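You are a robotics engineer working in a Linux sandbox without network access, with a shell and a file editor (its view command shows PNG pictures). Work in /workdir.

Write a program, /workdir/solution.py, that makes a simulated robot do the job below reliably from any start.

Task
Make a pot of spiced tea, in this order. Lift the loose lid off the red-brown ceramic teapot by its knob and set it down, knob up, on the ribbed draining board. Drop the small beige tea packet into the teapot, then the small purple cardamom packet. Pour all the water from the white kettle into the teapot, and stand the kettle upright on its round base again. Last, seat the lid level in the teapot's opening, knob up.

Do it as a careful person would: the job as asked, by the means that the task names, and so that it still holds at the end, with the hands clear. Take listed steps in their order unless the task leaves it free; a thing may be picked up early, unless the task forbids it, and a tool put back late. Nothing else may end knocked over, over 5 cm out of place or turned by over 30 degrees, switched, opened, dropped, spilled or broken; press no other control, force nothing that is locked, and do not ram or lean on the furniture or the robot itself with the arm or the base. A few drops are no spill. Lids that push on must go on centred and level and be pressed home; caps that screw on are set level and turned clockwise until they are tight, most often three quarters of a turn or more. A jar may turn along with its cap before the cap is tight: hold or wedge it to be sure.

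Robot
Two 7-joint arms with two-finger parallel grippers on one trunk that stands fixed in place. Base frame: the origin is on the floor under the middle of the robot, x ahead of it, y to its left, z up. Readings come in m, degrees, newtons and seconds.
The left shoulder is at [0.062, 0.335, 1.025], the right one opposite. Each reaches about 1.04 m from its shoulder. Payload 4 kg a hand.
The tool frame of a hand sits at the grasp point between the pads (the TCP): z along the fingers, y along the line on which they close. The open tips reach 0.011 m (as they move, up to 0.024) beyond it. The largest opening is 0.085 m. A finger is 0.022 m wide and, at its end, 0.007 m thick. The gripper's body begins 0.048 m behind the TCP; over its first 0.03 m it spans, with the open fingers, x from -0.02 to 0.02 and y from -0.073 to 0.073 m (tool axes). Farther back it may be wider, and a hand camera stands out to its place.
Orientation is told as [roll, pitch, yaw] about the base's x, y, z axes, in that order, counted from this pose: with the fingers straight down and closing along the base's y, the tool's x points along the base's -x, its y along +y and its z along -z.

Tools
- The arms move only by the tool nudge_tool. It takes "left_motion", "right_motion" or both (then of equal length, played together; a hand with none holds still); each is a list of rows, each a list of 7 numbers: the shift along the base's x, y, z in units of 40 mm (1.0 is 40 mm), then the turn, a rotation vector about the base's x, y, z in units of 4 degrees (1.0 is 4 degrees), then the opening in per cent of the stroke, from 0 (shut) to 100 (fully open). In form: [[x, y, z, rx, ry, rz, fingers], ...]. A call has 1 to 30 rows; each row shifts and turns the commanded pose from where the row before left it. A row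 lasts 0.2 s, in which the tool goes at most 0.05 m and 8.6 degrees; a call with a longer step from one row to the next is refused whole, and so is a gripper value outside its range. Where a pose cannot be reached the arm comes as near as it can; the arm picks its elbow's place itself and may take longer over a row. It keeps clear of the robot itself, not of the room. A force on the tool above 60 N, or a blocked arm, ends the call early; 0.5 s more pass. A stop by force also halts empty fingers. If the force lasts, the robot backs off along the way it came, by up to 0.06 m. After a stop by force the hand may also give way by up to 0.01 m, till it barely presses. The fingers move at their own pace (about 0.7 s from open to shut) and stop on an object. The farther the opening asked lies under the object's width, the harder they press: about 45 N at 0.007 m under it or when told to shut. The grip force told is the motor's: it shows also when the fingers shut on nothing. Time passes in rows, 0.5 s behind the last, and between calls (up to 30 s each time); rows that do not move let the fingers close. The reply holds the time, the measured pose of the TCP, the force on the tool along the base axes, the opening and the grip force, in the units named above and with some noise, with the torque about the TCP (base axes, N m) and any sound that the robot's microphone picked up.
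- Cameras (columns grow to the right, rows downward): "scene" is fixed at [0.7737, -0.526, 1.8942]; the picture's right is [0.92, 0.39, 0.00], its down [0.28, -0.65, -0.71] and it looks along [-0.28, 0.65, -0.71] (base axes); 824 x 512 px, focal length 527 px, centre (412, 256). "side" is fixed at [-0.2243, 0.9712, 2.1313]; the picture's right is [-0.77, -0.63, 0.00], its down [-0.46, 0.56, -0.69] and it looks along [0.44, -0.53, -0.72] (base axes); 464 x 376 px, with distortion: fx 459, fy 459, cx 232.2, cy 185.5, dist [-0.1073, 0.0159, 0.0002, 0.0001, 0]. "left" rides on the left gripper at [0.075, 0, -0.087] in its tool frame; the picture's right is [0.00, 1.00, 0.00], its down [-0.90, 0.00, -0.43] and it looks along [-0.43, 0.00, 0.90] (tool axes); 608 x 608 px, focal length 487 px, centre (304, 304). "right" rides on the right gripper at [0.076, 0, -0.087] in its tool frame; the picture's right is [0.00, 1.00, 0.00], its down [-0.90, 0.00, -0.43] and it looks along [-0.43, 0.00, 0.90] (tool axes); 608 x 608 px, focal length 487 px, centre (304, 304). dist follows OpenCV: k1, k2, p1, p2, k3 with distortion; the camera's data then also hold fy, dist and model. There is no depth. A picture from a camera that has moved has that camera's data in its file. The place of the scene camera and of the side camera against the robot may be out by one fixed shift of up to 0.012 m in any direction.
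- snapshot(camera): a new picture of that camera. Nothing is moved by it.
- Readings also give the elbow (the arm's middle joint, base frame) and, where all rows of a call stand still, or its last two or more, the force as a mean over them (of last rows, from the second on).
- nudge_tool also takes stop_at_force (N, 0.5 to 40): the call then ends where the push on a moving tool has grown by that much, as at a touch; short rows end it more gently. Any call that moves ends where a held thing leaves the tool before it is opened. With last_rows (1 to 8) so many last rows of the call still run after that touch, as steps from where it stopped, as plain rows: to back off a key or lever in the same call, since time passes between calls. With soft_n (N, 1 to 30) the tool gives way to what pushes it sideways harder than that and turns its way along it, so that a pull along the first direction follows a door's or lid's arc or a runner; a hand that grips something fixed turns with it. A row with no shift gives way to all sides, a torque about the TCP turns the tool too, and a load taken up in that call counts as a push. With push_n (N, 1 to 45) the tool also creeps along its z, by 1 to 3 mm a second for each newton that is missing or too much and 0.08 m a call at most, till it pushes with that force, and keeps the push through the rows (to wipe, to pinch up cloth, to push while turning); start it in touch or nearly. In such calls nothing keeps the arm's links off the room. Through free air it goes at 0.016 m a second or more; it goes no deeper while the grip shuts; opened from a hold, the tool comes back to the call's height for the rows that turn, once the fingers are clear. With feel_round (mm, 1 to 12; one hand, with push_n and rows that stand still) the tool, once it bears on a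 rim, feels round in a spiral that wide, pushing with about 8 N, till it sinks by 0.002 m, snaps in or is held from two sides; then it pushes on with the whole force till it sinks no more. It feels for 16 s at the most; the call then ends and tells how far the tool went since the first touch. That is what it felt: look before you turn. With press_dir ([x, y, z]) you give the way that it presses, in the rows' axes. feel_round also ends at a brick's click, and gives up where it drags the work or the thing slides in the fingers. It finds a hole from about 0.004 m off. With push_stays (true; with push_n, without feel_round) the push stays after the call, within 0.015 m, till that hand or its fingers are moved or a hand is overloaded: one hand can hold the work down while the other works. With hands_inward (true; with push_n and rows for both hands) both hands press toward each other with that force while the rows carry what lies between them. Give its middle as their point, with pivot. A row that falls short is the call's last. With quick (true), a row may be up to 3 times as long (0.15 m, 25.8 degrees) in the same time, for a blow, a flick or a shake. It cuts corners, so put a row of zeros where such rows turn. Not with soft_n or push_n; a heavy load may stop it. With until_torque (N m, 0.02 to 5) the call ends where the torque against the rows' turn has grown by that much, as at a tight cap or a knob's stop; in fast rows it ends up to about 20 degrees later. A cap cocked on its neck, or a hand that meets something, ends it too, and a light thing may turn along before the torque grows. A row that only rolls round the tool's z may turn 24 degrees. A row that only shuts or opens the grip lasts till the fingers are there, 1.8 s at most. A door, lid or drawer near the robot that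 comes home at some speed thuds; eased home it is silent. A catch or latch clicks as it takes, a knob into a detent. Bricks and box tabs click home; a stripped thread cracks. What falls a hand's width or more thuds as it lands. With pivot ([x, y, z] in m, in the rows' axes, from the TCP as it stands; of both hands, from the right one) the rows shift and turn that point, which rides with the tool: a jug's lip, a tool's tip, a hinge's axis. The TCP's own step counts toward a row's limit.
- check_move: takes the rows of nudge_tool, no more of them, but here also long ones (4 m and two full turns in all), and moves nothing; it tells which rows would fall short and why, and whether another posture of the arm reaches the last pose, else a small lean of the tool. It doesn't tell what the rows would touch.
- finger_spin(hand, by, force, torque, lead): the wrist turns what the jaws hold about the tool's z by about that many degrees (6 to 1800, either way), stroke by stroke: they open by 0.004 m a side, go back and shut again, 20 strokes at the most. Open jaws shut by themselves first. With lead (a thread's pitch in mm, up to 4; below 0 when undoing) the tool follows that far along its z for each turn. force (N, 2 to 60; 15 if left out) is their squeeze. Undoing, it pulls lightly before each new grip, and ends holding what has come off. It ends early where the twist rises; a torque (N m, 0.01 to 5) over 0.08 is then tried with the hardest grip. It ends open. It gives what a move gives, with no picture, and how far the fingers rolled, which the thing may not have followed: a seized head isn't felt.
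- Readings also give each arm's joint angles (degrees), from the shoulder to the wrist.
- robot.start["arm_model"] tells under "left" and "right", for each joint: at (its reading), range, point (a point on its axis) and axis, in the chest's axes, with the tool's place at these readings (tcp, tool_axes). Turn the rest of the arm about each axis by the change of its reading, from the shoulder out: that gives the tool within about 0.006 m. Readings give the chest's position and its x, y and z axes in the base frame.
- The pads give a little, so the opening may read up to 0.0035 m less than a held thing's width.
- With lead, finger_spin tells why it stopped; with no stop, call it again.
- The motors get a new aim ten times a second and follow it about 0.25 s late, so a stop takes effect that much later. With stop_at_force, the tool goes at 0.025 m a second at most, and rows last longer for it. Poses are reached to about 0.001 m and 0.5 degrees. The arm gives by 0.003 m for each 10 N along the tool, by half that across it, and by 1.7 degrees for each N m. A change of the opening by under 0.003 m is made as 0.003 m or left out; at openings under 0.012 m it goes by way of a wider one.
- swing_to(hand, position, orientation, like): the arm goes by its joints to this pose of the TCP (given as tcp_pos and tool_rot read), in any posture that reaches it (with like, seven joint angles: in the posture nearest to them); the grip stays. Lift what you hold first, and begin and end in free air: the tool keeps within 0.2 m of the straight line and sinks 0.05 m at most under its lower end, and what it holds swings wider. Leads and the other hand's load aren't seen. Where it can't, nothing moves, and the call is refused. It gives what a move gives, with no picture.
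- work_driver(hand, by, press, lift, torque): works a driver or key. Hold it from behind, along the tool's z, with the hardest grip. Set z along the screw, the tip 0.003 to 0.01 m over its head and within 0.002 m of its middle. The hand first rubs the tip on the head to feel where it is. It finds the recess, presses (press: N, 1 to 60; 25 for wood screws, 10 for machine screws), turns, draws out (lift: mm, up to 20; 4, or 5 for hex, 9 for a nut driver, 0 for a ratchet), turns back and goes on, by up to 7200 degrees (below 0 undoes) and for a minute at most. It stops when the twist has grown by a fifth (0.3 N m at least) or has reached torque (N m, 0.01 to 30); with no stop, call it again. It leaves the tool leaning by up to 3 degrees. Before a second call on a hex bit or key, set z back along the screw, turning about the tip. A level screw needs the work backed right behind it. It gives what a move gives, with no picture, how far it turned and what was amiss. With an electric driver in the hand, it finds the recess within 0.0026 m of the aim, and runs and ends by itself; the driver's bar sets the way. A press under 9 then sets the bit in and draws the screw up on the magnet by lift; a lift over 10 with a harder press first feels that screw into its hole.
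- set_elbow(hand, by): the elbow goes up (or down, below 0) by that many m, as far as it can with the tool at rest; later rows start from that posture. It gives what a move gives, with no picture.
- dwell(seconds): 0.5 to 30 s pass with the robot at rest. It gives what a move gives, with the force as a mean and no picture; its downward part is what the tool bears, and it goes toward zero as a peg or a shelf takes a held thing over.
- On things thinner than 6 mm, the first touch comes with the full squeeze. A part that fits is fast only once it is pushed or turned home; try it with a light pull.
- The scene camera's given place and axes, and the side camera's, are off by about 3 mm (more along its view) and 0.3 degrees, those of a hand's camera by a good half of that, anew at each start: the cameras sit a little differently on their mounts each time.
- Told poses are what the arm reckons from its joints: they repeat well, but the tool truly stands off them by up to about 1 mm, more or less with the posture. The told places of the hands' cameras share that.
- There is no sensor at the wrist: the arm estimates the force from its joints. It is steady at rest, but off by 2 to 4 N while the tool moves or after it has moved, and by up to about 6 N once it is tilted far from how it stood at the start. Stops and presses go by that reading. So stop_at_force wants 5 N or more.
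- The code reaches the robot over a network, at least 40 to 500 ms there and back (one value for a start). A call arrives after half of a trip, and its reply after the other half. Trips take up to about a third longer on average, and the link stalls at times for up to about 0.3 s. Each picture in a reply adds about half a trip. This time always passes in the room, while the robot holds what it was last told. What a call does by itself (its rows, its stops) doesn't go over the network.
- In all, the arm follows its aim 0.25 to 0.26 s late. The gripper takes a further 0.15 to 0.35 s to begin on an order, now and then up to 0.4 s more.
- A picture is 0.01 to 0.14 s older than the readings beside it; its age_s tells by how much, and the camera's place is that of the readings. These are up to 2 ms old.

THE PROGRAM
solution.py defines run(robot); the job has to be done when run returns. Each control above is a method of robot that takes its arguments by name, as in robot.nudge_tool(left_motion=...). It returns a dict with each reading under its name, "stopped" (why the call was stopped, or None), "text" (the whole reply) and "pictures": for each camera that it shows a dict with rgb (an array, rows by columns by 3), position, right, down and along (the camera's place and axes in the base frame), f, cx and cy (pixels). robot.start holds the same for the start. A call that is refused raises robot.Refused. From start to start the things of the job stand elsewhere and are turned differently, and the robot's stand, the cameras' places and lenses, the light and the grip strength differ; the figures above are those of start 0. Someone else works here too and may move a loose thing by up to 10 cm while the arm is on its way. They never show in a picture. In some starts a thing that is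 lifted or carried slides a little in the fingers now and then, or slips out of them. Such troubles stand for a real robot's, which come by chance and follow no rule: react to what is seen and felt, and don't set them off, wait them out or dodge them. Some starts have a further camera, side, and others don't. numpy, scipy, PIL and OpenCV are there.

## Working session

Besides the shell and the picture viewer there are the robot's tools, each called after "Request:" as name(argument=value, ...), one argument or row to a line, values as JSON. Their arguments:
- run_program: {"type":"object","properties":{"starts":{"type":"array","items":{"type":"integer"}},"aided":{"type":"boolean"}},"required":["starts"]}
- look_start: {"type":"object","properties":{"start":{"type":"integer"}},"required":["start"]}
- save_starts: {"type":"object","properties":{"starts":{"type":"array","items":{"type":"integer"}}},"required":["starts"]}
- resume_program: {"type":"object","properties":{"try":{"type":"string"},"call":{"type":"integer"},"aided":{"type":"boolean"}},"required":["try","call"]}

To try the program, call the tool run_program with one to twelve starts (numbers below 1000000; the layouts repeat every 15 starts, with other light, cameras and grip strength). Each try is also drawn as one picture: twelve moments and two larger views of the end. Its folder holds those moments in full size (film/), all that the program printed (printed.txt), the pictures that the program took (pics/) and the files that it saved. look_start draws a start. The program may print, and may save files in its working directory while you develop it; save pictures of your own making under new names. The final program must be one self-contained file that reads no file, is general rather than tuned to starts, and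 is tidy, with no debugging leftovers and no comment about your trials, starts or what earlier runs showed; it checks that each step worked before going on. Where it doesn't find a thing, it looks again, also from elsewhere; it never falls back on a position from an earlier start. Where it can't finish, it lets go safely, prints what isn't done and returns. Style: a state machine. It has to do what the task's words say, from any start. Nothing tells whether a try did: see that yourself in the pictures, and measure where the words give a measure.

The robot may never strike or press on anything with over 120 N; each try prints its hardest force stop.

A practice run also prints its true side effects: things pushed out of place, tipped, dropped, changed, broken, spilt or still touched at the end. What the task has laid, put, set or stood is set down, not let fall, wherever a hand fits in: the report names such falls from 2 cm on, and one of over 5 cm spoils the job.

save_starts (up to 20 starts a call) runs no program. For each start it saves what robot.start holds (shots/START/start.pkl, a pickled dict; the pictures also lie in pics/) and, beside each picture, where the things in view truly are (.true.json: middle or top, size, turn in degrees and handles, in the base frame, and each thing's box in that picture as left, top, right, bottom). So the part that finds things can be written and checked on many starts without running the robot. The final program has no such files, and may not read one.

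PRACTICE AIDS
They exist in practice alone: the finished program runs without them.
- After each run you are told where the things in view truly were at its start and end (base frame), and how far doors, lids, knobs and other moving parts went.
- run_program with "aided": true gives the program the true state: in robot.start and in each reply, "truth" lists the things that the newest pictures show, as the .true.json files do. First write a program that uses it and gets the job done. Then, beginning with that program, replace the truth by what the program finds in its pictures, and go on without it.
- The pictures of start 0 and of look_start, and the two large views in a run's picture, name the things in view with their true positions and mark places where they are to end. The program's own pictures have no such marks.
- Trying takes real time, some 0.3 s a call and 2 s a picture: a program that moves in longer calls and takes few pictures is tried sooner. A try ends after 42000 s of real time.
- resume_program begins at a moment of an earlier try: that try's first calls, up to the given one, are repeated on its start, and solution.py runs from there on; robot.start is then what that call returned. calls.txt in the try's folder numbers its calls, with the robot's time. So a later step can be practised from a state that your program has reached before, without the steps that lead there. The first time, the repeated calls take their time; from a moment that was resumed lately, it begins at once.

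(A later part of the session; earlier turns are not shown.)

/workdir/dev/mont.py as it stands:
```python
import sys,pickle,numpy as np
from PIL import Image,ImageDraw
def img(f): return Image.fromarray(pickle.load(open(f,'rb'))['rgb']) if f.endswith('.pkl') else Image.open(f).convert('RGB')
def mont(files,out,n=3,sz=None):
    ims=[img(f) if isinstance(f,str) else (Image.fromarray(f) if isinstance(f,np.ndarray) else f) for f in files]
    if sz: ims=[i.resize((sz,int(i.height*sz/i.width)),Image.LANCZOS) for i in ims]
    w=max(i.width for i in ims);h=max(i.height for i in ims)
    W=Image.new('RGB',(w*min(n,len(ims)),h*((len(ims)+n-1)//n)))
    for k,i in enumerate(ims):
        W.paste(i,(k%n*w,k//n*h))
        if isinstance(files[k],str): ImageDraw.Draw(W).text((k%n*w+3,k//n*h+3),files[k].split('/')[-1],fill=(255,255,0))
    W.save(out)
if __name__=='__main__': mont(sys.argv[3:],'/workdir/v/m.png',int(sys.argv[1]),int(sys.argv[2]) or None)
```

Request:
run_program(
  starts=[20,21,22,23,24,25,26,27],
  aided=true,
)

```text
start 20: the program ran to its end; ended at 207 s after 113 calls; force stops 0; side effects: none; picture: runs/009_start20/film.png
truly, at the start (base frame, m): teapot lid middle [0.398, 0.443, 1.039], turned -19.0 degrees; draining board top [0.55, 0.085, 0.918], turned 0.0 degrees; assam packet middle [0.602, 0.028, 0.925], turned -67.0 degrees; teapot middle [0.395, 0.444, 0.969], turned -19.0 degrees; cardamom packet middle [0.494, 0.089, 0.925], turned -25.0 degrees; kettle middle [0.74, 0.623, 1.024], turned -60.0 degrees; tap spout middle [0.686, -0.211, 1.179], turned to 0.0 degrees (shut 0.0, open 72.0); cold tap middle [0.763, -0.285, 0.966], turned to 0.0 degrees (shut 0.0, open 80.0)
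truly, at the end (base frame, m): teapot lid middle [0.399, 0.442, 1.039], turned -17.0 degrees; draining board top [0.55, 0.085, 0.918], turned 0.0 degrees; teapot middle [0.395, 0.444, 0.969], turned -19.0 degrees; kettle middle [0.745, 0.624, 1.024], turned -62.0 degrees; tap spout middle [0.686, -0.211, 1.179], turned to 0.0 degrees (shut 0.0, open 72.0); gas hob front left knob middle [0.284, 0.665, 0.93], turned to 0.0 degrees (shut 0.0, open 160.0); kettle switch middle [0.671, 0.557, 0.948], turned to 0.0 degrees (shut 0.0, open 14.0); toaster lever middle [0.756, 0.34, 1.032], slid to -0.0 (shut 0.0, open 0.068); kettle lid middle [0.732, 0.649, 1.125], turned to -0.0 degrees (shut 0.0, open 82.0); gas hob back left knob middle [0.347, 0.764, 0.93], turned to 0.0 degrees (shut 0.0, open 160.0); toaster middle [0.755, 0.368, 0.995], turned 0.0 degrees; cold tap middle [0.763, -0.285, 0.966], turned to 0.0 degrees (shut 0.0, open 80.0); salt pot middle [0.552, 0.787, 0.945], turned -33.0 degrees; corner cupboard drawer middle [0.467, 0.205, 0.796], slid to 0.0 (shut 0.0, open 0.39)
truly, parts that move: tap spout turns from 0 (shut) to 72 (open) degrees: 0 at the start, 0 to 0 on the way, 0 at the end; cold tap turns from 0 (shut) to 80 (open) degrees: 0 at the start, 0 to 0 on the way, 0 at the end; gas hob front left knob turns from 0 (shut) to 160 (open) degrees: 0 at the start, 0 to 0 on the way, 0 at the end; kettle switch turns from 0 (shut) to 14 (open) degrees: 0 at the start, 0 to 0 on the way, 0 at the end; kettle lid turns from 0 (shut) to 82 (open) degrees: -0 at the start, -0 to -0 on the way, -0 at the end; toaster lever slides from 0 (shut) to 68 (open) mm: -0 at the start, -0 to -0 on the way, -0 at the end; gas hob back left knob turns from 0 (shut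) to 160 (open) degrees: 0 at the start, 0 to 0 on the way, 0 at the end; toaster cancel button slides from 0 (shut) to 2 (open) mm: -0 at the start, -0 to -0 on the way, -0 at the end

start 21: the program crashed; ended at 43 s after 22 calls; force stops 0; side effects: none; picture: runs/009_start21/film.png
truly, at the start (base frame, m): teapot lid middle [0.426, 0.463, 1.039], turned -97.0 degrees; draining board top [0.55, 0.085, 0.918], turned 0.0 degrees; assam packet middle [0.722, 0.219, 0.925], turned 71.0 degrees; teapot middle [0.426, 0.467, 0.969], turned -97.0 degrees; cardamom packet middle [0.497, 0.053, 0.925], turned 151.0 degrees; kettle middle [0.74, 0.623, 1.024], turned -60.0 degrees; tap spout middle [0.686, -0.211, 1.179], turned to 0.0 degrees (shut 0.0, open 72.0); gas hob front left knob middle [0.284, 0.665, 0.93], turned to 0.0 degrees (shut 0.0, open 160.0); cold tap middle [0.763, -0.285, 0.966], turned to 0.0 degrees (shut 0.0, open 80.0)
truly, at the end (base frame, m): teapot lid middle [0.59, 0.161, 0.938], turned -97.0 degrees; draining board top [0.55, 0.085, 0.918], turned 0.0 degrees; assam packet middle [0.722, 0.219, 0.925], turned 71.0 degrees; teapot middle [0.426, 0.467, 0.969], turned -97.0 degrees; cardamom packet middle [0.497, 0.053, 0.925], turned 151.0 degrees; kettle middle [0.74, 0.623, 1.024], turned -60.0 degrees; toaster cancel button middle [0.725, 0.305, 0.944], slid to -0.0 (shut 0.0, open 0.002); toaster lever middle [0.755, 0.339, 1.032], slid to -0.0 (shut 0.0, open 0.068); toaster browning dial middle [0.785, 0.302, 0.944], turned to 100.0 degrees (shut 0.0, open 250.0); toaster middle [0.755, 0.367, 0.995], turned 0.0 degrees; toaster cord middle [0.858, 0.22, 1.014]; corner cupboard drawer middle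 [0.467, 0.205, 0.796], slid to 0.0 (shut 0.0, open 0.39); toaster plug middle [0.871, 0.221, 1.2], turned -90.0 degrees; kettle plug middle [0.871, 0.289, 1.2], turned -90.0 degrees; sink plug middle [0.73, -0.11, 0.933], turned 0.0 degrees; tap spout middle [0.686, -0.211, 1.179], turned to 0.0 degrees (shut 0.0, open 72.0)
truly, parts that move: tap spout turns from 0 (shut) to 72 (open) degrees: 0 at the start, 0 to 0 on the way, 0 at the end; gas hob front left knob turns from 0 (shut) to 160 (open) degrees: 0 at the start, 0 to 0 on the way, 0 at the end; cold tap turns from 0 (shut) to 80 (open) degrees: 0 at the start, 0 to 0 on the way, 0 at the end; kettle switch turns from 0 (shut) to 14 (open) degrees: 0 at the start, 0 to 0 on the way, 0 at the end; kettle lid turns from 0 (shut) to 82 (open) degrees: -0 at the start, -0 to -0 on the way, -0 at the end; toaster lever slides from 0 (shut) to 68 (open) mm: -0 at the start, -0 to -0 on the way, -0 at the end; gas hob back left knob turns from 0 (shut) to 160 (open) degrees: 0 at the start, 0 to 0 on the way, 0 at the end; toaster cancel button slides from 0 (shut) to 2 (open) mm: -0 at the start, -0 to -0 on the way, -0 at the end
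Traceback (most recent call last):
  File "solution.py", line 182, in run
    m.grip(op);sw(p+UP*.08-R[:,2]*.10,R,'!pkhi');snap('pkhi')
               ~~^^^^^^^^^^^^^^^^^^^^^^^^^^^^^^^
  File "solution.py", line 152, in sw
    swing(m,p,R,like or [-b,20,0,90,0,70,b-az],tag)
    ~~~~~^^^^^^^^^^^^^^^^^^^^^^^^^^^^^^^^^^^^^^^^^^
  File "solution.py", line 118, in swing
    m.last=m.r.swing_to(hand=m.h,position=list(map(float,p)),orientation=list(map(float,R2rpy(R))),like=list(map(float,like))); m.show(tag)
           ~~~~~~~~~~~~^^^^^^^^^^^^^^^^^^^^^^^^^^^^^^^^^^^^^^^^^^^^^^^^^^^^^^^^^^^^^^^^^^^^^^^^^^^^^^^^^^^^^^^^^^^^^^^^^^^^^^^
Refused: it found no way there; nothing moved

start 22: the program crashed; ended at 193 s after 98 calls; force stops 0; side effects: none; picture: runs/009_start22/film.png
truly, at the start (base frame, m): teapot lid middle [0.423, 0.358, 1.039], turned 86.0 degrees; draining board top [0.6, 0.035, 0.918], turned 0.0 degrees; assam packet middle [0.541, 0.11, 0.925], turned -43.0 degrees; teapot middle [0.423, 0.354, 0.969], turned 86.0 degrees; cardamom packet middle [0.418, 0.093, 0.925], turned -98.0 degrees; kettle middle [0.79, 0.573, 1.024], turned -60.0 degrees; tap spout middle [0.736, -0.261, 1.179], turned to 0.0 degrees (shut 0.0, open 72.0); gas hob front left knob middle [0.334, 0.615, 0.93], turned to 0.0 degrees (shut 0.0, open 160.0)
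truly, at the end (base frame, m): teapot lid middle [0.656, -0.029, 0.938], turned 85.0 degrees; draining board top [0.6, 0.035, 0.918], turned 0.0 degrees; teapot middle [0.423, 0.354, 0.969], turned 86.0 degrees; kettle middle [0.794, 0.575, 1.024], turned -60.0 degrees; toaster lever middle [0.805, 0.289, 1.032], slid to -0.0 (shut 0.0, open 0.068); toaster middle [0.805, 0.317, 0.995], turned 0.0 degrees; kettle lid middle [0.78, 0.6, 1.125], turned to -0.0 degrees (shut 0.0, open 82.0); corner socket third switch middle [0.932, 0.412, 1.241], turned to 20.0 degrees (shut 0.0, open 20.0); kettle switch middle [0.723, 0.506, 0.948], turned to 0.0 degrees (shut 0.0, open 14.0); corner socket second switch middle [0.932, 0.48, 1.241], turned to 20.0 degrees (shut 0.0, open 20.0); kettle plug middle [0.921, 0.239, 1.2], turned -90.0 degrees; toaster cancel button middle [0.775, 0.255, 0.944], slid to -0.0 (shut 0.0, open 0.002); drainer socket first switch middle [0.932, 0.239, 1.241], turned to 20.0 degrees (shut 0.0, open 20.0); corner socket first switch middle [0.932, 0.548, 1.241], turned to 20.0 degrees (shut 0.0, open 20.0); kettle cord middle [0.902, 0.336, 0.971]; toaster browning dial middle [0.835, 0.252, 0.944], turned to 100.0 degrees (shut 0.0, open 250.0)
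truly, parts that move: tap spout turns from 0 (shut) to 72 (open) degrees: 0 at the start, 0 to 0 on the way, 0 at the end; gas hob front left knob turns from 0 (shut) to 160 (open) degrees: 0 at the start, 0 to 0 on the way, 0 at the end; gas hob back left knob turns from 0 (shut) to 160 (open) degrees: 0 at the start, 0 to 0 on the way, 0 at the end; toaster lever slides from 0 (shut) to 68 (open) mm: -0 at the start, -0 to -0 on the way, -0 at the end; kettle lid turns from 0 (shut) to 82 (open) degrees: -0 at the start, -0 to -0 on the way, -0 at the end; toaster cancel button slides from 0 (shut) to 2 (open) mm: -0 at the start, -0 to -0 on the way, -0 at the end; oven temperature dial turns from 0 (shut) to 260 (open) degrees: 0 at the start, 0 to 0 on the way, 0 at the end; toaster browning dial turns from 0 (shut) to 250 (open) degrees: 100 at the start, 100 to 100 on the way, 100 at the end
Traceback (most recent call last):
  File "solution.py", line 221, in run
    take_lid();snap('lidheld2');d=C('teapot lid')-m.p;print('lid in hand',d)
    ~~~~~~~~^^
  File "solution.py", line 159, in take_lid
    m.grip(60);sw(np.array([c[0],c[1],foot+.05+.10]),tool(0,0),'!lidhi');snap('lidhi')
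               ~~^^^^^^^^^^^^^^^^^^^^^^^^^^^^^^^^^^^^^^^^^^^^^^^^^^^^^^^
  File "solution.py", line 152, in sw
    swing(m,p,R,like or [-b,20,0,90,0,70,b-az],tag)
    ~~~~~^^^^^^^^^^^^^^^^^^^^^^^^^^^^^^^^^^^^^^^^^^
  File "solution.py", line 118, in swing
    m.last=m.r.swing_to(hand=m.h,position=list(map(float,p)),orientation=list(map(float,R2rpy(R))),like=list(map(float,like))); m.show(tag)
           ~~~~~~~~~~~~^^^^^^^^^^^^^^^^^^^^^^^^^^^^^^^^^^^^^^^^^^^^^^^^^^^^^^^^^^^^^^^^^^^^^^^^^^^^^^^^^^^^^^^^^^^^^^^^^^^^^^^
Refused: it found no way there; nothing moved

start 23: the program ran to its end; ended at 198 s after 113 calls; force stops 0; side effects: none; picture: runs/009_start23/film.png
truly, at the start (base frame, m): teapot lid middle [0.466, 0.417, 1.039], turned -79.0 degrees; draining board top [0.6, 0.085, 0.918], turned 0.0 degrees; assam packet middle [0.461, 0.098, 0.925], turned 131.0 degrees; teapot middle [0.465, 0.421, 0.969], turned -79.0 degrees; cardamom packet middle [0.637, 0.113, 0.925], turned -102.0 degrees; kettle middle [0.79, 0.623, 1.024], turned -60.0 degrees; tap spout middle [0.736, -0.211, 1.179], turned to 0.0 degrees (shut 0.0, open 72.0)
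truly, at the end (base frame, m): teapot lid middle [0.469, 0.419, 1.039], turned -77.0 degrees; draining board top [0.6, 0.085, 0.918], turned 0.0 degrees; assam packet middle [0.47, 0.389, 0.939], turned 7.0 degrees; teapot middle [0.466, 0.42, 0.969], turned -79.0 degrees; kettle middle [0.793, 0.624, 1.024], turned -59.0 degrees; kettle switch middle [0.722, 0.555, 0.948], turned to 0.0 degrees (shut 0.0, open 14.0); gas hob front left knob middle [0.334, 0.665, 0.93], turned to 0.0 degrees (shut 0.0, open 160.0); toaster lever middle [0.805, 0.339, 1.032], slid to -0.0 (shut 0.0, open 0.068); toaster middle [0.805, 0.367, 0.995], turned 0.0 degrees; tap spout middle [0.736, -0.211, 1.179], turned to 0.0 degrees (shut 0.0, open 72.0); kettle lid middle [0.779, 0.649, 1.125], turned to -0.0 degrees (shut 0.0, open 82.0); corner cupboard drawer middle [0.517, 0.205, 0.796], slid to 0.0 (shut 0.0, open 0.39); toaster browning dial middle [0.835, 0.302, 0.944], turned to 100.0 degrees (shut 0.0, open 250.0)
truly, parts that move: tap spout turns from 0 (shut) to 72 (open) degrees: 0 at the start, 0 to 0 on the way, 0 at the end; gas hob front left knob turns from 0 (shut) to 160 (open) degrees: 0 at the start, 0 to 0 on the way, 0 at the end; kettle switch turns from 0 (shut) to 14 (open) degrees: 0 at the start, 0 to 0 on the way, 0 at the end; toaster lever slides from 0 (shut) to 68 (open) mm: -0 at the start, -0 to -0 on the way, -0 at the end; kettle lid turns from 0 (shut) to 82 (open) degrees: -0 at the start, -0 to -0 on the way, -0 at the end; toaster cancel button slides from 0 (shut) to 2 (open) mm: -0 at the start, -0 to -0 on the way, -0 at the end; gas hob back left knob turns from 0 (shut) to 160 (open) degrees: 0 at the start, 0 to 0 on the way, 0 at the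 end; corner cupboard drawer slides from 0 (shut) to 390 (open) mm: 0 at the start, 0 to 0 on the way, 0 at the end

start 24: the program ran to its end; ended at 183 s after 113 calls; force stops 0; side effects: none; picture: runs/009_start24/film.png
truly, at the start (base frame, m): teapot lid middle [0.379, 0.361, 1.039], turned -8.0 degrees; draining board top [0.55, 0.085, 0.918], turned 0.0 degrees; assam packet middle [0.486, 0.129, 0.925], turned -50.0 degrees; teapot middle [0.375, 0.361, 0.969], turned -8.0 degrees; cardamom packet middle [0.429, -0.004, 0.925], turned -23.0 degrees; kettle middle [0.74, 0.623, 1.024], turned -60.0 degrees; tap spout middle [0.686, -0.211, 1.179], turned to 0.0 degrees (shut 0.0, open 72.0); cold tap middle [0.763, -0.285, 0.966], turned to 0.0 degrees (shut 0.0, open 80.0)
truly, at the end (base frame, m): teapot lid middle [0.381, 0.36, 1.039], turned -15.0 degrees; draining board top [0.55, 0.085, 0.918], turned 0.0 degrees; teapot middle [0.375, 0.361, 0.969], turned -8.0 degrees; cardamom packet middle [0.388, 0.368, 0.939], turned -27.0 degrees; kettle middle [0.745, 0.624, 1.024], turned -61.0 degrees; tap spout middle [0.686, -0.211, 1.179], turned to 0.0 degrees (shut 0.0, open 72.0); gas hob front left knob middle [0.284, 0.665, 0.93], turned to 0.0 degrees (shut 0.0, open 160.0); toaster lever middle [0.755, 0.339, 1.032], slid to -0.0 (shut 0.0, open 0.068); corner cupboard drawer middle [0.467, 0.205, 0.796], slid to 0.0 (shut 0.0, open 0.39); kettle switch middle [0.672, 0.556, 0.948], turned to 0.0 degrees (shut 0.0, open 14.0); toaster cancel button middle [0.725, 0.305, 0.944], slid to -0.0 (shut 0.0, open 0.002); toaster middle [0.755, 0.367, 0.995], turned 0.0 degrees; cold tap middle [0.763, -0.285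, 0.966], turned to 0.0 degrees (shut 0.0, open 80.0)
truly, parts that move: tap spout turns from 0 (shut) to 72 (open) degrees: 0 at the start, 0 to 0 on the way, 0 at the end; cold tap turns from 0 (shut) to 80 (open) degrees: 0 at the start, 0 to 0 on the way, 0 at the end; gas hob front left knob turns from 0 (shut) to 160 (open) degrees: 0 at the start, 0 to 0 on the way, 0 at the end; toaster lever slides from 0 (shut) to 68 (open) mm: -0 at the start, -0 to -0 on the way, -0 at the end; kettle switch turns from 0 (shut) to 14 (open) degrees: 0 at the start, 0 to 0 on the way, 0 at the end; corner cupboard drawer slides from 0 (shut) to 390 (open) mm: 0 at the start, 0 to 0 on the way, 0 at the end; toaster cancel button slides from 0 (shut) to 2 (open) mm: -0 at the start, -0 to -0 on the way, -0 at the end; oven temperature dial turns from 0 (shut) to 260 (open) degrees: 0 at the start, 0 to 0 on the way, 0 at the end

start 25: the program crashed; ended at 42 s after 22 calls; force stops 0; side effects: none; picture: runs/009_start25/film.png
truly, at the start (base frame, m): teapot lid middle [0.439, 0.45, 1.039], turned 74.0 degrees; draining board top [0.55, 0.085, 0.918], turned 0.0 degrees; assam packet middle [0.744, 0.214, 0.925], turned -121.0 degrees; teapot middle [0.438, 0.447, 0.969], turned 74.0 degrees; cardamom packet middle [0.511, 0.152, 0.925], turned 11.0 degrees; kettle middle [0.74, 0.623, 1.024], turned -60.0 degrees; tap spout middle [0.686, -0.211, 1.179], turned to 0.0 degrees (shut 0.0, open 72.0); gas hob front left knob middle [0.284, 0.665, 0.93], turned to 0.0 degrees (shut 0.0, open 160.0); cold tap middle [0.763, -0.285, 0.966], turned to 0.0 degrees (shut 0.0, open 80.0)
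truly, at the end (base frame, m): teapot lid middle [0.61, 0.02, 0.938], turned 74.0 degrees; draining board top [0.55, 0.085, 0.918], turned 0.0 degrees; assam packet middle [0.744, 0.214, 0.925], turned -121.0 degrees; teapot middle [0.438, 0.447, 0.969], turned 74.0 degrees; cardamom packet middle [0.511, 0.152, 0.925], turned 11.0 degrees; kettle middle [0.74, 0.623, 1.024], turned -60.0 degrees; sink plug middle [0.73, -0.11, 0.933], turned 0.0 degrees; hot tap middle [0.763, -0.155, 0.966], turned to 0.0 degrees (shut 0.0, open 80.0); tap spout middle [0.686, -0.211, 1.179], turned to 0.0 degrees (shut 0.0, open 72.0); toaster cord middle [0.858, 0.22, 1.014]; toaster cancel button middle [0.725, 0.305, 0.944], slid to -0.0 (shut 0.0, open 0.002); ribbed flask middle [0.935, -0.1, 1.025], turned 0.0 degrees; toaster lever middle [0.755, 0.339, 1.032], slid to -0.0 (shut 0.0, open 0.068); toaster plug middle [0.871, 0.221, 1.2], turned -90.0 degrees; toaster browning dial middle [0.785, 0.302, 0.944], turned to 100.0 degrees (shut 0.0, open 250.0); cold tap middle [0.763, -0.285, 0.966], turned to 0.0 degrees (shut 0.0, open 80.0)
truly, parts that move: tap spout turns from 0 (shut) to 72 (open) degrees: 0 at the start, 0 to 0 on the way, 0 at the end; gas hob front left knob turns from 0 (shut) to 160 (open) degrees: 0 at the start, 0 to 0 on the way, 0 at the end; cold tap turns from 0 (shut) to 80 (open) degrees: 0 at the start, 0 to 0 on the way, 0 at the end; kettle switch turns from 0 (shut) to 14 (open) degrees: 0 at the start, 0 to 0 on the way, 0 at the end; kettle lid turns from 0 (shut) to 82 (open) degrees: -0 at the start, -0 to -0 on the way, -0 at the end; toaster lever slides from 0 (shut) to 68 (open) mm: -0 at the start, -0 to -0 on the way, -0 at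 the end; toaster cancel button slides from 0 (shut) to 2 (open) mm: -0 at the start, -0 to -0 on the way, -0 at the end; gas hob back left knob turns from 0 (shut) to 160 (open) degrees: 0 at the start, 0 to 0 on the way, 0 at the end
Traceback (most recent call last):
  File "solution.py", line 182, in run
    m.grip(op);sw(p+UP*.08-R[:,2]*.10,R,'!pkhi');snap('pkhi')
               ~~^^^^^^^^^^^^^^^^^^^^^^^^^^^^^^^
  File "solution.py", line 152, in sw
    swing(m,p,R,like or [-b,20,0,90,0,70,b-az],tag)
    ~~~~~^^^^^^^^^^^^^^^^^^^^^^^^^^^^^^^^^^^^^^^^^^
  File "solution.py", line 118, in swing
    m.last=m.r.swing_to(hand=m.h,position=list(map(float,p)),orientation=list(map(float,R2rpy(R))),like=list(map(float,like))); m.show(tag)
           ~~~~~~~~~~~~^^^^^^^^^^^^^^^^^^^^^^^^^^^^^^^^^^^^^^^^^^^^^^^^^^^^^^^^^^^^^^^^^^^^^^^^^^^^^^^^^^^^^^^^^^^^^^^^^^^^^^^
Refused: it found no way there; nothing moved

start 26: the program crashed; ended at 50 s after 22 calls; force stops 0; side effects: none; picture: runs/009_start26/film.png
truly, at the start (base frame, m): teapot lid middle [0.489, 0.495, 1.039], turned 107.0 degrees; draining board top [0.6, 0.085, 0.918], turned 0.0 degrees; assam packet middle [0.712, 0.229, 0.925], turned 179.0 degrees; teapot middle [0.49, 0.492, 0.969], turned 107.0 degrees; cardamom packet middle [0.571, 0.223, 0.925], turned -14.0 degrees; kettle middle [0.79, 0.623, 1.024], turned -60.0 degrees; tap spout middle [0.736, -0.211, 1.179], turned to 0.0 degrees (shut 0.0, open 72.0)
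truly, at the end (base frame, m): teapot lid middle [0.66, 0.02, 0.938], turned 107.0 degrees; draining board top [0.6, 0.085, 0.918], turned 0.0 degrees; assam packet middle [0.712, 0.229, 0.925], turned 179.0 degrees; teapot middle [0.49, 0.492, 0.969], turned 107.0 degrees; cardamom packet middle [0.571, 0.223, 0.925], turned -14.0 degrees; kettle middle [0.79, 0.623, 1.024], turned -60.0 degrees; sink plug middle [0.78, -0.11, 0.933], turned 0.0 degrees; hot tap middle [0.813, -0.155, 0.966], turned to 0.0 degrees (shut 0.0, open 80.0); tap spout middle [0.736, -0.211, 1.179], turned to 0.0 degrees (shut 0.0, open 72.0); toaster cord middle [0.908, 0.22, 1.014]; corner cupboard drawer middle [0.517, 0.205, 0.796], slid to 0.0 (shut 0.0, open 0.39); toaster browning dial middle [0.835, 0.302, 0.944], turned to 100.0 degrees (shut 0.0, open 250.0); cold tap middle [0.813, -0.285, 0.966], turned to 0.0 degrees (shut 0.0, open 80.0); ribbed flask middle [0.985, -0.1, 1.025], turned 0.0 degrees; toaster lever middle [0.805, 0.339, 1.032], slid to -0.0 (shut 0.0, open 0.068); ribbed flask stopper middle [0.985, -0.1, 1.158], turned 0.0 degrees
truly, parts that move: tap spout turns from 0 (shut) to 72 (open) degrees: 0 at the start, 0 to 0 on the way, 0 at the end; gas hob front left knob turns from 0 (shut) to 160 (open) degrees: 0 at the start, 0 to 0 on the way, 0 at the end; kettle switch turns from 0 (shut) to 14 (open) degrees: 0 at the start, 0 to 0 on the way, 0 at the end; kettle lid turns from 0 (shut) to 82 (open) degrees: -0 at the start, -0 to -0 on the way, -0 at the end; gas hob back left knob turns from 0 (shut) to 160 (open) degrees: 0 at the start, 0 to 0 on the way, 0 at the end; toaster lever slides from 0 (shut) to 68 (open) mm: -0 at the start, -0 to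 -0 on the way, -0 at the end; toaster cancel button slides from 0 (shut) to 2 (open) mm: -0 at the start, -0 to -0 on the way, -0 at the end; gas hob back right knob turns from 0 (shut) to 160 (open) degrees: 0 at the start, 0 to 0 on the way, 0 at the end
Traceback (most recent call last):
  File "solution.py", line 182, in run
    m.grip(op);sw(p+UP*.08-R[:,2]*.10,R,'!pkhi');snap('pkhi')
               ~~^^^^^^^^^^^^^^^^^^^^^^^^^^^^^^^
  File "solution.py", line 152, in sw
    swing(m,p,R,like or [-b,20,0,90,0,70,b-az],tag)
    ~~~~~^^^^^^^^^^^^^^^^^^^^^^^^^^^^^^^^^^^^^^^^^^
  File "solution.py", line 118, in swing
    m.last=m.r.swing_to(hand=m.h,position=list(map(float,p)),orientation=list(map(float,R2rpy(R))),like=list(map(float,like))); m.show(tag)
           ~~~~~~~~~~~~^^^^^^^^^^^^^^^^^^^^^^^^^^^^^^^^^^^^^^^^^^^^^^^^^^^^^^^^^^^^^^^^^^^^^^^^^^^^^^^^^^^^^^^^^^^^^^^^^^^^^^^
Refused: it found no way there; nothing moved

start 27: the program ran to its end; ended at 186 s after 113 calls; force stops 0; side effects: none; picture: runs/009_start27/film.png
truly, at the start (base frame, m): teapot lid middle [0.463, 0.433, 1.039], turned -109.0 degrees; draining board top [0.6, 0.085, 0.918], turned 0.0 degrees; assam packet middle [0.788, 0.081, 0.925], turned 56.0 degrees; teapot middle [0.464, 0.436, 0.969], turned -109.0 degrees; cardamom packet middle [0.488, 0.134, 0.925], turned 82.0 degrees; kettle middle [0.79, 0.623, 1.024], turned -60.0 degrees; tap spout middle [0.736, -0.211, 1.179], turned to 0.0 degrees (shut 0.0, open 72.0)
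truly, at the end (base frame, m): teapot lid middle [0.462, 0.433, 1.039], turned -109.0 degrees; draining board top [0.6, 0.085, 0.918], turned 0.0 degrees; teapot middle [0.464, 0.436, 0.969], turned -109.0 degrees; kettle middle [0.79, 0.623, 1.024], turned -60.0 degrees; gas hob front left knob middle [0.334, 0.665, 0.93], turned to 0.0 degrees (shut 0.0, open 160.0); kettle switch middle [0.718, 0.554, 0.948], turned to 0.0 degrees (shut 0.0, open 14.0); toaster lever middle [0.805, 0.339, 1.032], slid to -0.0 (shut 0.0, open 0.068); kettle lid middle [0.776, 0.648, 1.125], turned to -0.0 degrees (shut 0.0, open 82.0); tap spout middle [0.736, -0.211, 1.179], turned to 0.0 degrees (shut 0.0, open 72.0); toaster middle [0.805, 0.367, 0.995], turned 0.0 degrees; gas hob back left knob middle [0.397, 0.764, 0.93], turned to 0.0 degrees (shut 0.0, open 160.0); corner cupboard drawer middle [0.517, 0.205, 0.796], slid to 0.0 (shut 0.0, open 0.39); salt pot middle [0.602, 0.787, 0.945], turned -33.0 degrees
truly, parts that move: tap spout turns from 0 (shut) to 72 (open) degrees: 0 at the start, 0 to 0 on the way, 0 at the end; gas hob front left knob turns from 0 (shut) to 160 (open) degrees: 0 at the start, 0 to 0 on the way, 0 at the end; kettle switch turns from 0 (shut) to 14 (open) degrees: 0 at the start, 0 to 0 on the way, 0 at the end; toaster lever slides from 0 (shut) to 68 (open) mm: -0 at the start, -0 to -0 on the way, -0 at the end; kettle lid turns from 0 (shut) to 82 (open) degrees: -0 at the start, -0 to -0 on the way, -0 at the end; toaster cancel button slides from 0 (shut) to 2 (open) mm: -0 at the start, -0 to -0 on the way, -0 at the end; gas hob back left knob turns from 0 (shut) to 160 (open) degrees: 0 at the start, 0 to 0 on the way, 0 at the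 end; corner cupboard drawer slides from 0 (shut) to 390 (open) mm: 0 at the start, 0 to 0 on the way, 0 at the end
```

```bash
cd /workdir; cat runs/009_start20/log.txt | cut -c1-190
```

```text
!home t 11.5 p [0.318, 0.42, 1.2555] F [0.6, -0.5, 2.1] w 0.0851 0.0 q [-45. -25.   1.  96. -24.  84.  44.] stop None
!board t 18.0 p [0.4143, 0.0805, 1.2651] F [0.1, -2.5, 1.6] w 0.0851 0.1 q [ 30.  -1. -26.  79.  31.  79. -55.] stop None
!lidhi t 24.7 p [0.3978, 0.4432, 1.1693] F [1.9, -1.6, 1.0] w 0.0511 0.0 q [-18.   6.   0.  77.   0.  97.  19.] stop None
!lid t 30.5 p [0.3978, 0.4427, 1.0686] F [0.9, -0.3, 1.8] w 0.0196 29.9 q [-18.   7.   0.  95.   0.  78.  18.] stop None
lid in hand [-0.0002  0.0001 -0.0296]
!set t 42.1 p [0.6105, 0.1601, 0.9675] F [0.7, 0.5, 1.8] w 0.0193 29.8 q [ 13.  40.  -9.  63.   6.  77. -21.] stop None
!pkhi t 52.1 p [0.58, 0.0794, 1.113] F [2.2, -0.5, 2.4] w 0.0779 0.0 q [ 12.  24.  -6.  68. -18.  72.  54.] stop None
!assam packet az-67.0 w0.058 t 57.9 p [0.596, 0.0406, 0.9409] F [0.8, -0.8, 2.9] w 0.0576 6.6 q [ 15.  35.  -8.  84. -18.  46.  57.] stop None
!lifted t 59.5 p [0.5869, 0.0645, 0.9969] F [0.1, -1.8, -0.1] w 0.0576 5.6 q [ 12.  30.  -8.  82. -18.  53.  58.] stop None
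  in hand [ 0.0067 -0.0004  0.0207] tilt 1 plan [ 0.0056 -0.      0.0213]
!mouth t 65.9 p [0.3983, 0.4824, 1.1596] F [3.0, 0.5, 0.9] w 0.0576 5.8 q [-24.   8.   1.  77.  -0.  95. 114.] stop None
!drop t 70.3 p [0.3989, 0.4315, 1.0611] F [-1.6, 0.7, -0.7] w 0.0576 6.2 q [  3.  13. -19. 107.  45.  84.  53.] stop None
  dropped [ 0.0002  0.0103 -0.104 ] 0
!pkhi t 81.2 p [0.5181, 0.1415, 1.114] F [4.3, -0.2, 0.6] w 0.07 0.1 q [ -1.  30. -16.  60. -16.  96. 100.] stop None
!cardamom packet az-115.0 w0.05 t 87.4 p [0.4993, 0.1024, 0.9433] F [0.9, -0.2, 3.5] w 0.0497 6.3 q [  2.  35. -17.  85. -16.  66. 105.] stop None
!lifted t 89.1 p [0.5111, 0.1253, 0.9976] F [1.6, 0.6, 0.4] w 0.0497 6.1 q [ -1.  32. -18.  78. -16.  76. 105.] stop None
  in hand [ 0.0059 -0.0001  0.0221] tilt 0 plan [ 0.0056 -0.      0.0229]
!mouth t 93.6 p [0.3977, 0.4836, 1.1593] F [1.5, -1.9, 0.3] w 0.0497 6.4 q [-28.   8.  -4.  77.   0.  95. 114.] stop None
!drop t 98.1 p [0.398, 0.4303, 1.0668] F [0.8, 0.1, -1.4] w 0.0497 5.4 q [  3.  13. -20. 107.  45.  86.  53.] stop None
  dropped [-0.0008  0.0153 -0.09  ] 0
!k0 t 117.8 p [0.5264, 0.4583, 1.232] F [-2.3, -1.6, 0.4] w 0.0851 0.1 q [ -12.   -6.  -23.  117.   83.   47. -103.] stop None
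!k1 t 121.0 p [0.5994, 0.5104, 1.1196] F [-4.6, -1.4, 0.1] w 0.0851 0.0 q [ -25.   16.  -32.  122.  116.   53. -134.] stop None
!pre t 126.0 p [0.7094, 0.5033, 1.1112] F [-0.4, -2.8, 0.7] w 0.0511 0.0 q [ -32.   24.  -36.   99.   93.   33. -100.] stop None
!kettle t 132.4 p [0.7877, 0.5464, 1.0589] F [-2.4, -1.1, -0.4] w 0.0229 29.8 q [-30.  38. -32.  87. 100.  31. -99.] stop None
!lift t 134.8 p [0.7898, 0.5456, 1.0975] F [-1.4, 0.2, -10.6] w 0.0259 29.9 q [-30.  35. -34.  83.  89.  32. -88.] stop None
   klift kettle err [ 0.0053 -0.0024 -0.0113] 7 -59.0 w 0.0259
!psi80 t 149.3 p [0.3708, 0.2635, 1.2417] F [0.5, -2.8, -8.7] w 0.0223 29.7 q [ 31. -43.  33. 131. -42.  32.   7.] stop None
   k55 kettle err [ 0.0011  0.0022 -0.0035] 55 -102.0 w 0.0223
   kback kettle err [ 0.0043  0.0012 -0.0152] 6 -61.0 w 0.0245
!kset t 168.8 p [0.7879, 0.5441, 1.0676] F [-1.9, -3.6, -4.7] w 0.0229 29.8 q [-30.  37. -33.  87.  99.  32. -98.] stop stopped in row 9 (left hand): the force on the tool changed by as much
  set err [-0.0007 -0.002   0.0086]
  kettle [ 0.021 -0.027  0.098] -62.0 0
!lidhi t 182.1 p [0.6113, 0.1603, 1.0679] F [0.5, 0.6, 0.4] w 0.0511 0.0 q [ 21.  39.  10.  47.  -6.  95. -13.] stop None
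!lid t 187.9 p [0.6117, 0.1596, 0.9679] F [0.1, -1.7, 0.3] w 0.0193 29.6 q [ 22.  40.  10.  63.  -6.  78. -13.] stop None
lid in hand [-0.001   0.0015 -0.0298]
!seat t 203.0 p [0.3997, 0.4416, 1.0687] F [1.6, 0.1, 2.3] w 0.0193 30.2 q [-2.  7. 19. 96. -2. 78. 21.] stop None
  seat err [-0.0001  0.0004 -0.0001]
  lid [ 0.0002 -0.0007  0.01  ] 0
!end t 206.1 p [0.3996, 0.4411, 1.1666] F [2.5, -1.3, -0.5] w 0.0511 0.1 q [-2.  6. 19. 78. -2. 96. 21.] stop None
```

```bash
cd /workdir; for s in 22 23 24 27; do echo "== $s"; grep -E "kettle|lift t|psi|moved|SHORT|set err|seat|kset|stop [^N]" runs/009_start$s/log.txt | sed -e 's/ p \[[^]]*\]//' | cut -c1-170; done; grep -h moved runs/009_start2{1,5,6}/log.txt;  python3 dev/mont.py 5 390 $(for s in 20 23 24; do ls runs/009_start$s/*_{kclosed,klift,k55,kback,kdone}.pkl | sort; done)
```

```text
== 22
SHORT [ 0.66 -0.03  1.13] [0.6032 0.0627 1.1283] [ 25.8  51.6  -3.7   9.8   3.4 118.6 -26.4]
SHORT [ 0.66 -0.03  1.  ] [0.6239 0.0306 1.082 ] [ 27.8  58.7  -3.3   3.2   3.2 117.8 -27.9]
SHORT [ 0.66  -0.03   0.973] [0.6397 0.0023 1.0316] [ 29.4  63.9   1.    1.3  -1.  114.3 -29.3]
SHORT [ 0.66 -0.03  1.07] [ 0.6555 -0.0293  0.9695] [ 31.8  68.6  40.3   1.6 -39.8 109.1 -30.6]
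   moved lidset teapot lid [np.float64(0.6600000000000001), np.float64(-0.030000000000000002), np.float64(0.938)] -> [0.656, -0.029, 0.938] 85.0 0 hand [ 0.6555 -0.0293  
!kettle t 150.3 F [1.4, 1.0, -0.8] w 0.0223 33.6 q [-19.  41. -26.  78.  92.  34. -95.] stop None
!lift t 152.9 F [1.2, 1.1, -12.8] w 0.0252 33.6 q [-20.  40. -30.  73.  83.  38. -83.] stop None
   klift kettle err [ 0.0027 -0.002  -0.01  ] 5 -59.0 w 0.0252
!psi60 t 167.1 F [2.3, 3.1, -11.5] w 0.0223 33.6 q [ 36. -38.  39. 129. -52.  49.  23.] stop None
   k55 kettle err [ 0.0006  0.0025 -0.0087] 55 -122.0 w 0.0223
   kback kettle err [ 0.0003  0.0046 -0.0127] 4 -61.0 w 0.0232
SHORT [0.8386 0.4961 1.067 ] [0.838  0.4954 1.0714] [-19.1  41.2 -28.3  76.1  89.7  36.3 -90.4]
!kset t 185.1 F [1.0, -0.4, -5.3] w 0.0229 33.7 q [-18.  41. -27.  76.  91.  36. -91.] stop stopped in row 8 (left hand): the force on the tool changed by as much as was 
  set err [-0.0008 -0.0003  0.01  ]
  kettle [ 0.02  -0.026  0.098] -60.0 0
== 23
   moved inpot assam packet [0.466, 0.391, 0.939] -> [0.469, 0.39, 0.939] 7.0 148 hand [0.466  0.4566 1.1292]
!kettle t 131.6 F [-1.0, 1.0, 2.8] w 0.0224 33.7 q [-22.  42. -23.  76.  89.  28. -90.] stop None
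!lift t 133.5 F [-0.4, 2.0, -9.0] w 0.0228 34.0 q [-24.  40. -27.  72.  79.  30. -78.] stop None
   klift kettle err [ 0.0024  0.001  -0.0004] 1 -61.0 w 0.0228
SHORT [0.7386 0.4661 1.199 ] [0.739  0.4651 1.2034] [-23.9  22.4 -34.2  82.   68.4  41.4 -72.9]
!psi80 t 146.8 F [1.9, 2.1, -6.5] w 0.0224 33.9 q [ 45. -34.  38. 128. -50.  21.  14.] stop None
   k55 kettle err [ 0.0008  0.0004 -0.0078] 54 -100.0 w 0.0224
   kback kettle err [ 0.0019 -0.0008 -0.012 ] 2 -60.0 w 0.0232
SHORT [0.8386 0.5461 1.067 ] [0.8374 0.5453 1.0709] [-21.   40.7 -22.1  75.   84.5  28.6 -85.7]
!kset t 164.1 F [0.3, 0.8, -4.1] w 0.0232 33.4 q [-20.  41. -21.  75.  85.  29. -87.] stop stopped in row 9 (left hand): the force on the tool changed by as much as was a
  set err [-0.0009  0.001   0.0093]
  kettle [ 0.019 -0.027  0.098] -59.0 0
!seat t 193.7 F [0.4, 0.0, 0.1] w 0.0192 33.3 q [ 6. 15. 25. 86. -6. 80. 19.] stop None
  seat err [ 0.0001 -0.0002 -0.0005]
== 24
SHORT [0.61 0.02 1.13] [0.5933 0.044  1.128 ] [ 27.5  51.6  -6.1   9.8   5.4 118.6 -28.7]
!kettle t 118.2 F [-1.8, -0.8, -0.8] w 0.0224 27.4 q [-30.  38. -33.  87. 100.  32. -99.] stop None
!lift t 120.0 F [-2.9, -1.5, -11.8] w 0.0275 26.5 q [-31.  35. -35.  84.  90.  32. -89.] stop None
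   klift kettle err [ 0.0098 -0.0039 -0.0181] 11 -58.0 w 0.0275
!psi80 t 133.5 F [-0.9, 0.2, -10.3] w 0.0224 26.3 q [ 35. -43.  13. 134. -29.  16. -23.] stop None
   k55 kettle err [ 0.0005  0.0027 -0.0057] 55 -104.0 w 0.0224
   kback kettle err [ 0.0068  0.0074 -0.0207] 8 -65.0 w 0.0255
SHORT [0.7886 0.5461 1.067 ] [0.7881 0.5445 1.0716] [-31.4  37.7 -36.3  86.2  99.   34.  -96.6]
!kset t 150.6 F [-2.0, -2.3, -5.0] w 0.0229 27.1 q [-31.  38. -36.  87. 102.  34. -99.] stop stopped in row 10 (left hand): the force on the tool changed by as much as wa
  set err [-0.0004 -0.0024  0.0097]
  kettle [ 0.021 -0.027  0.098] -61.0 0
SHORT [np.float64(0.6118), np.float64(0.0202), 1.14] [0.6112 0.0201 1.0892] [ 29.4  57.7   7.    3.6  -6.8 118.6 -28.9]
!seat t 180.0 F [-1.0, 0.2, 1.3] w 0.0191 26.5 q [ 11.   2.  18. 100.  -0.  78.   6.] stop stopped in row 9 (left hand): the force on the tool changed by as much as was a
  seat err [ 0.0004 -0.      0.0035]
== 27
SHORT [0.62 0.02 1.13] [0.6031 0.0633 1.1287] [ 25.5  51.5  -4.9   9.9   4.3 118.6 -26.6]
!kettle t 118.5 F [-0.2, -1.2, -0.6] w 0.0225 40.4 q [-22.  42. -24.  76.  88.  28. -90.] stop None
!lift t 121.3 F [0.9, -1.4, -12.7] w 0.0228 40.5 q [-24.  40. -28.  72.  78.  32. -76.] stop None
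   klift kettle err [-0.0003  0.0003 -0.0015] 0 -60.0 w 0.0228
!psi80 t 135.2 F [-0.1, -3.4, -11.4] w 0.0228 41.1 q [ 39. -33.  40. 128. -56.  28.  22.] stop None
   k55 kettle err [ 0.0001  0.0006 -0.0007] 55 -101.0 w 0.0228
   kback kettle err [ 0.0003 -0.0001 -0.0015] 1 -60.0 w 0.0228
!kset t 152.8 F [0.8, -1.7, -2.6] w 0.0228 40.8 q [-20.  41. -19.  76.  86.  26. -89.] stop None
  set err [-0.0003 -0.0002  0.0004]
  kettle [ 0.016 -0.028  0.098] -60.0 0
SHORT [np.float64(0.6211), np.float64(0.0219), 1.14] [0.621 0.022 1.077] [ 29.1  58.9  13.8   3.3 -13.4 117.8 -28.3]
!seat t 183.1 F [-0.4, 0.9, 3.8] w 0.0195 41.2 q [ 6. 15. 27. 86. -7. 80. 21.] stop None
  seat err [-0.0008  0.0007  0.0003]
```

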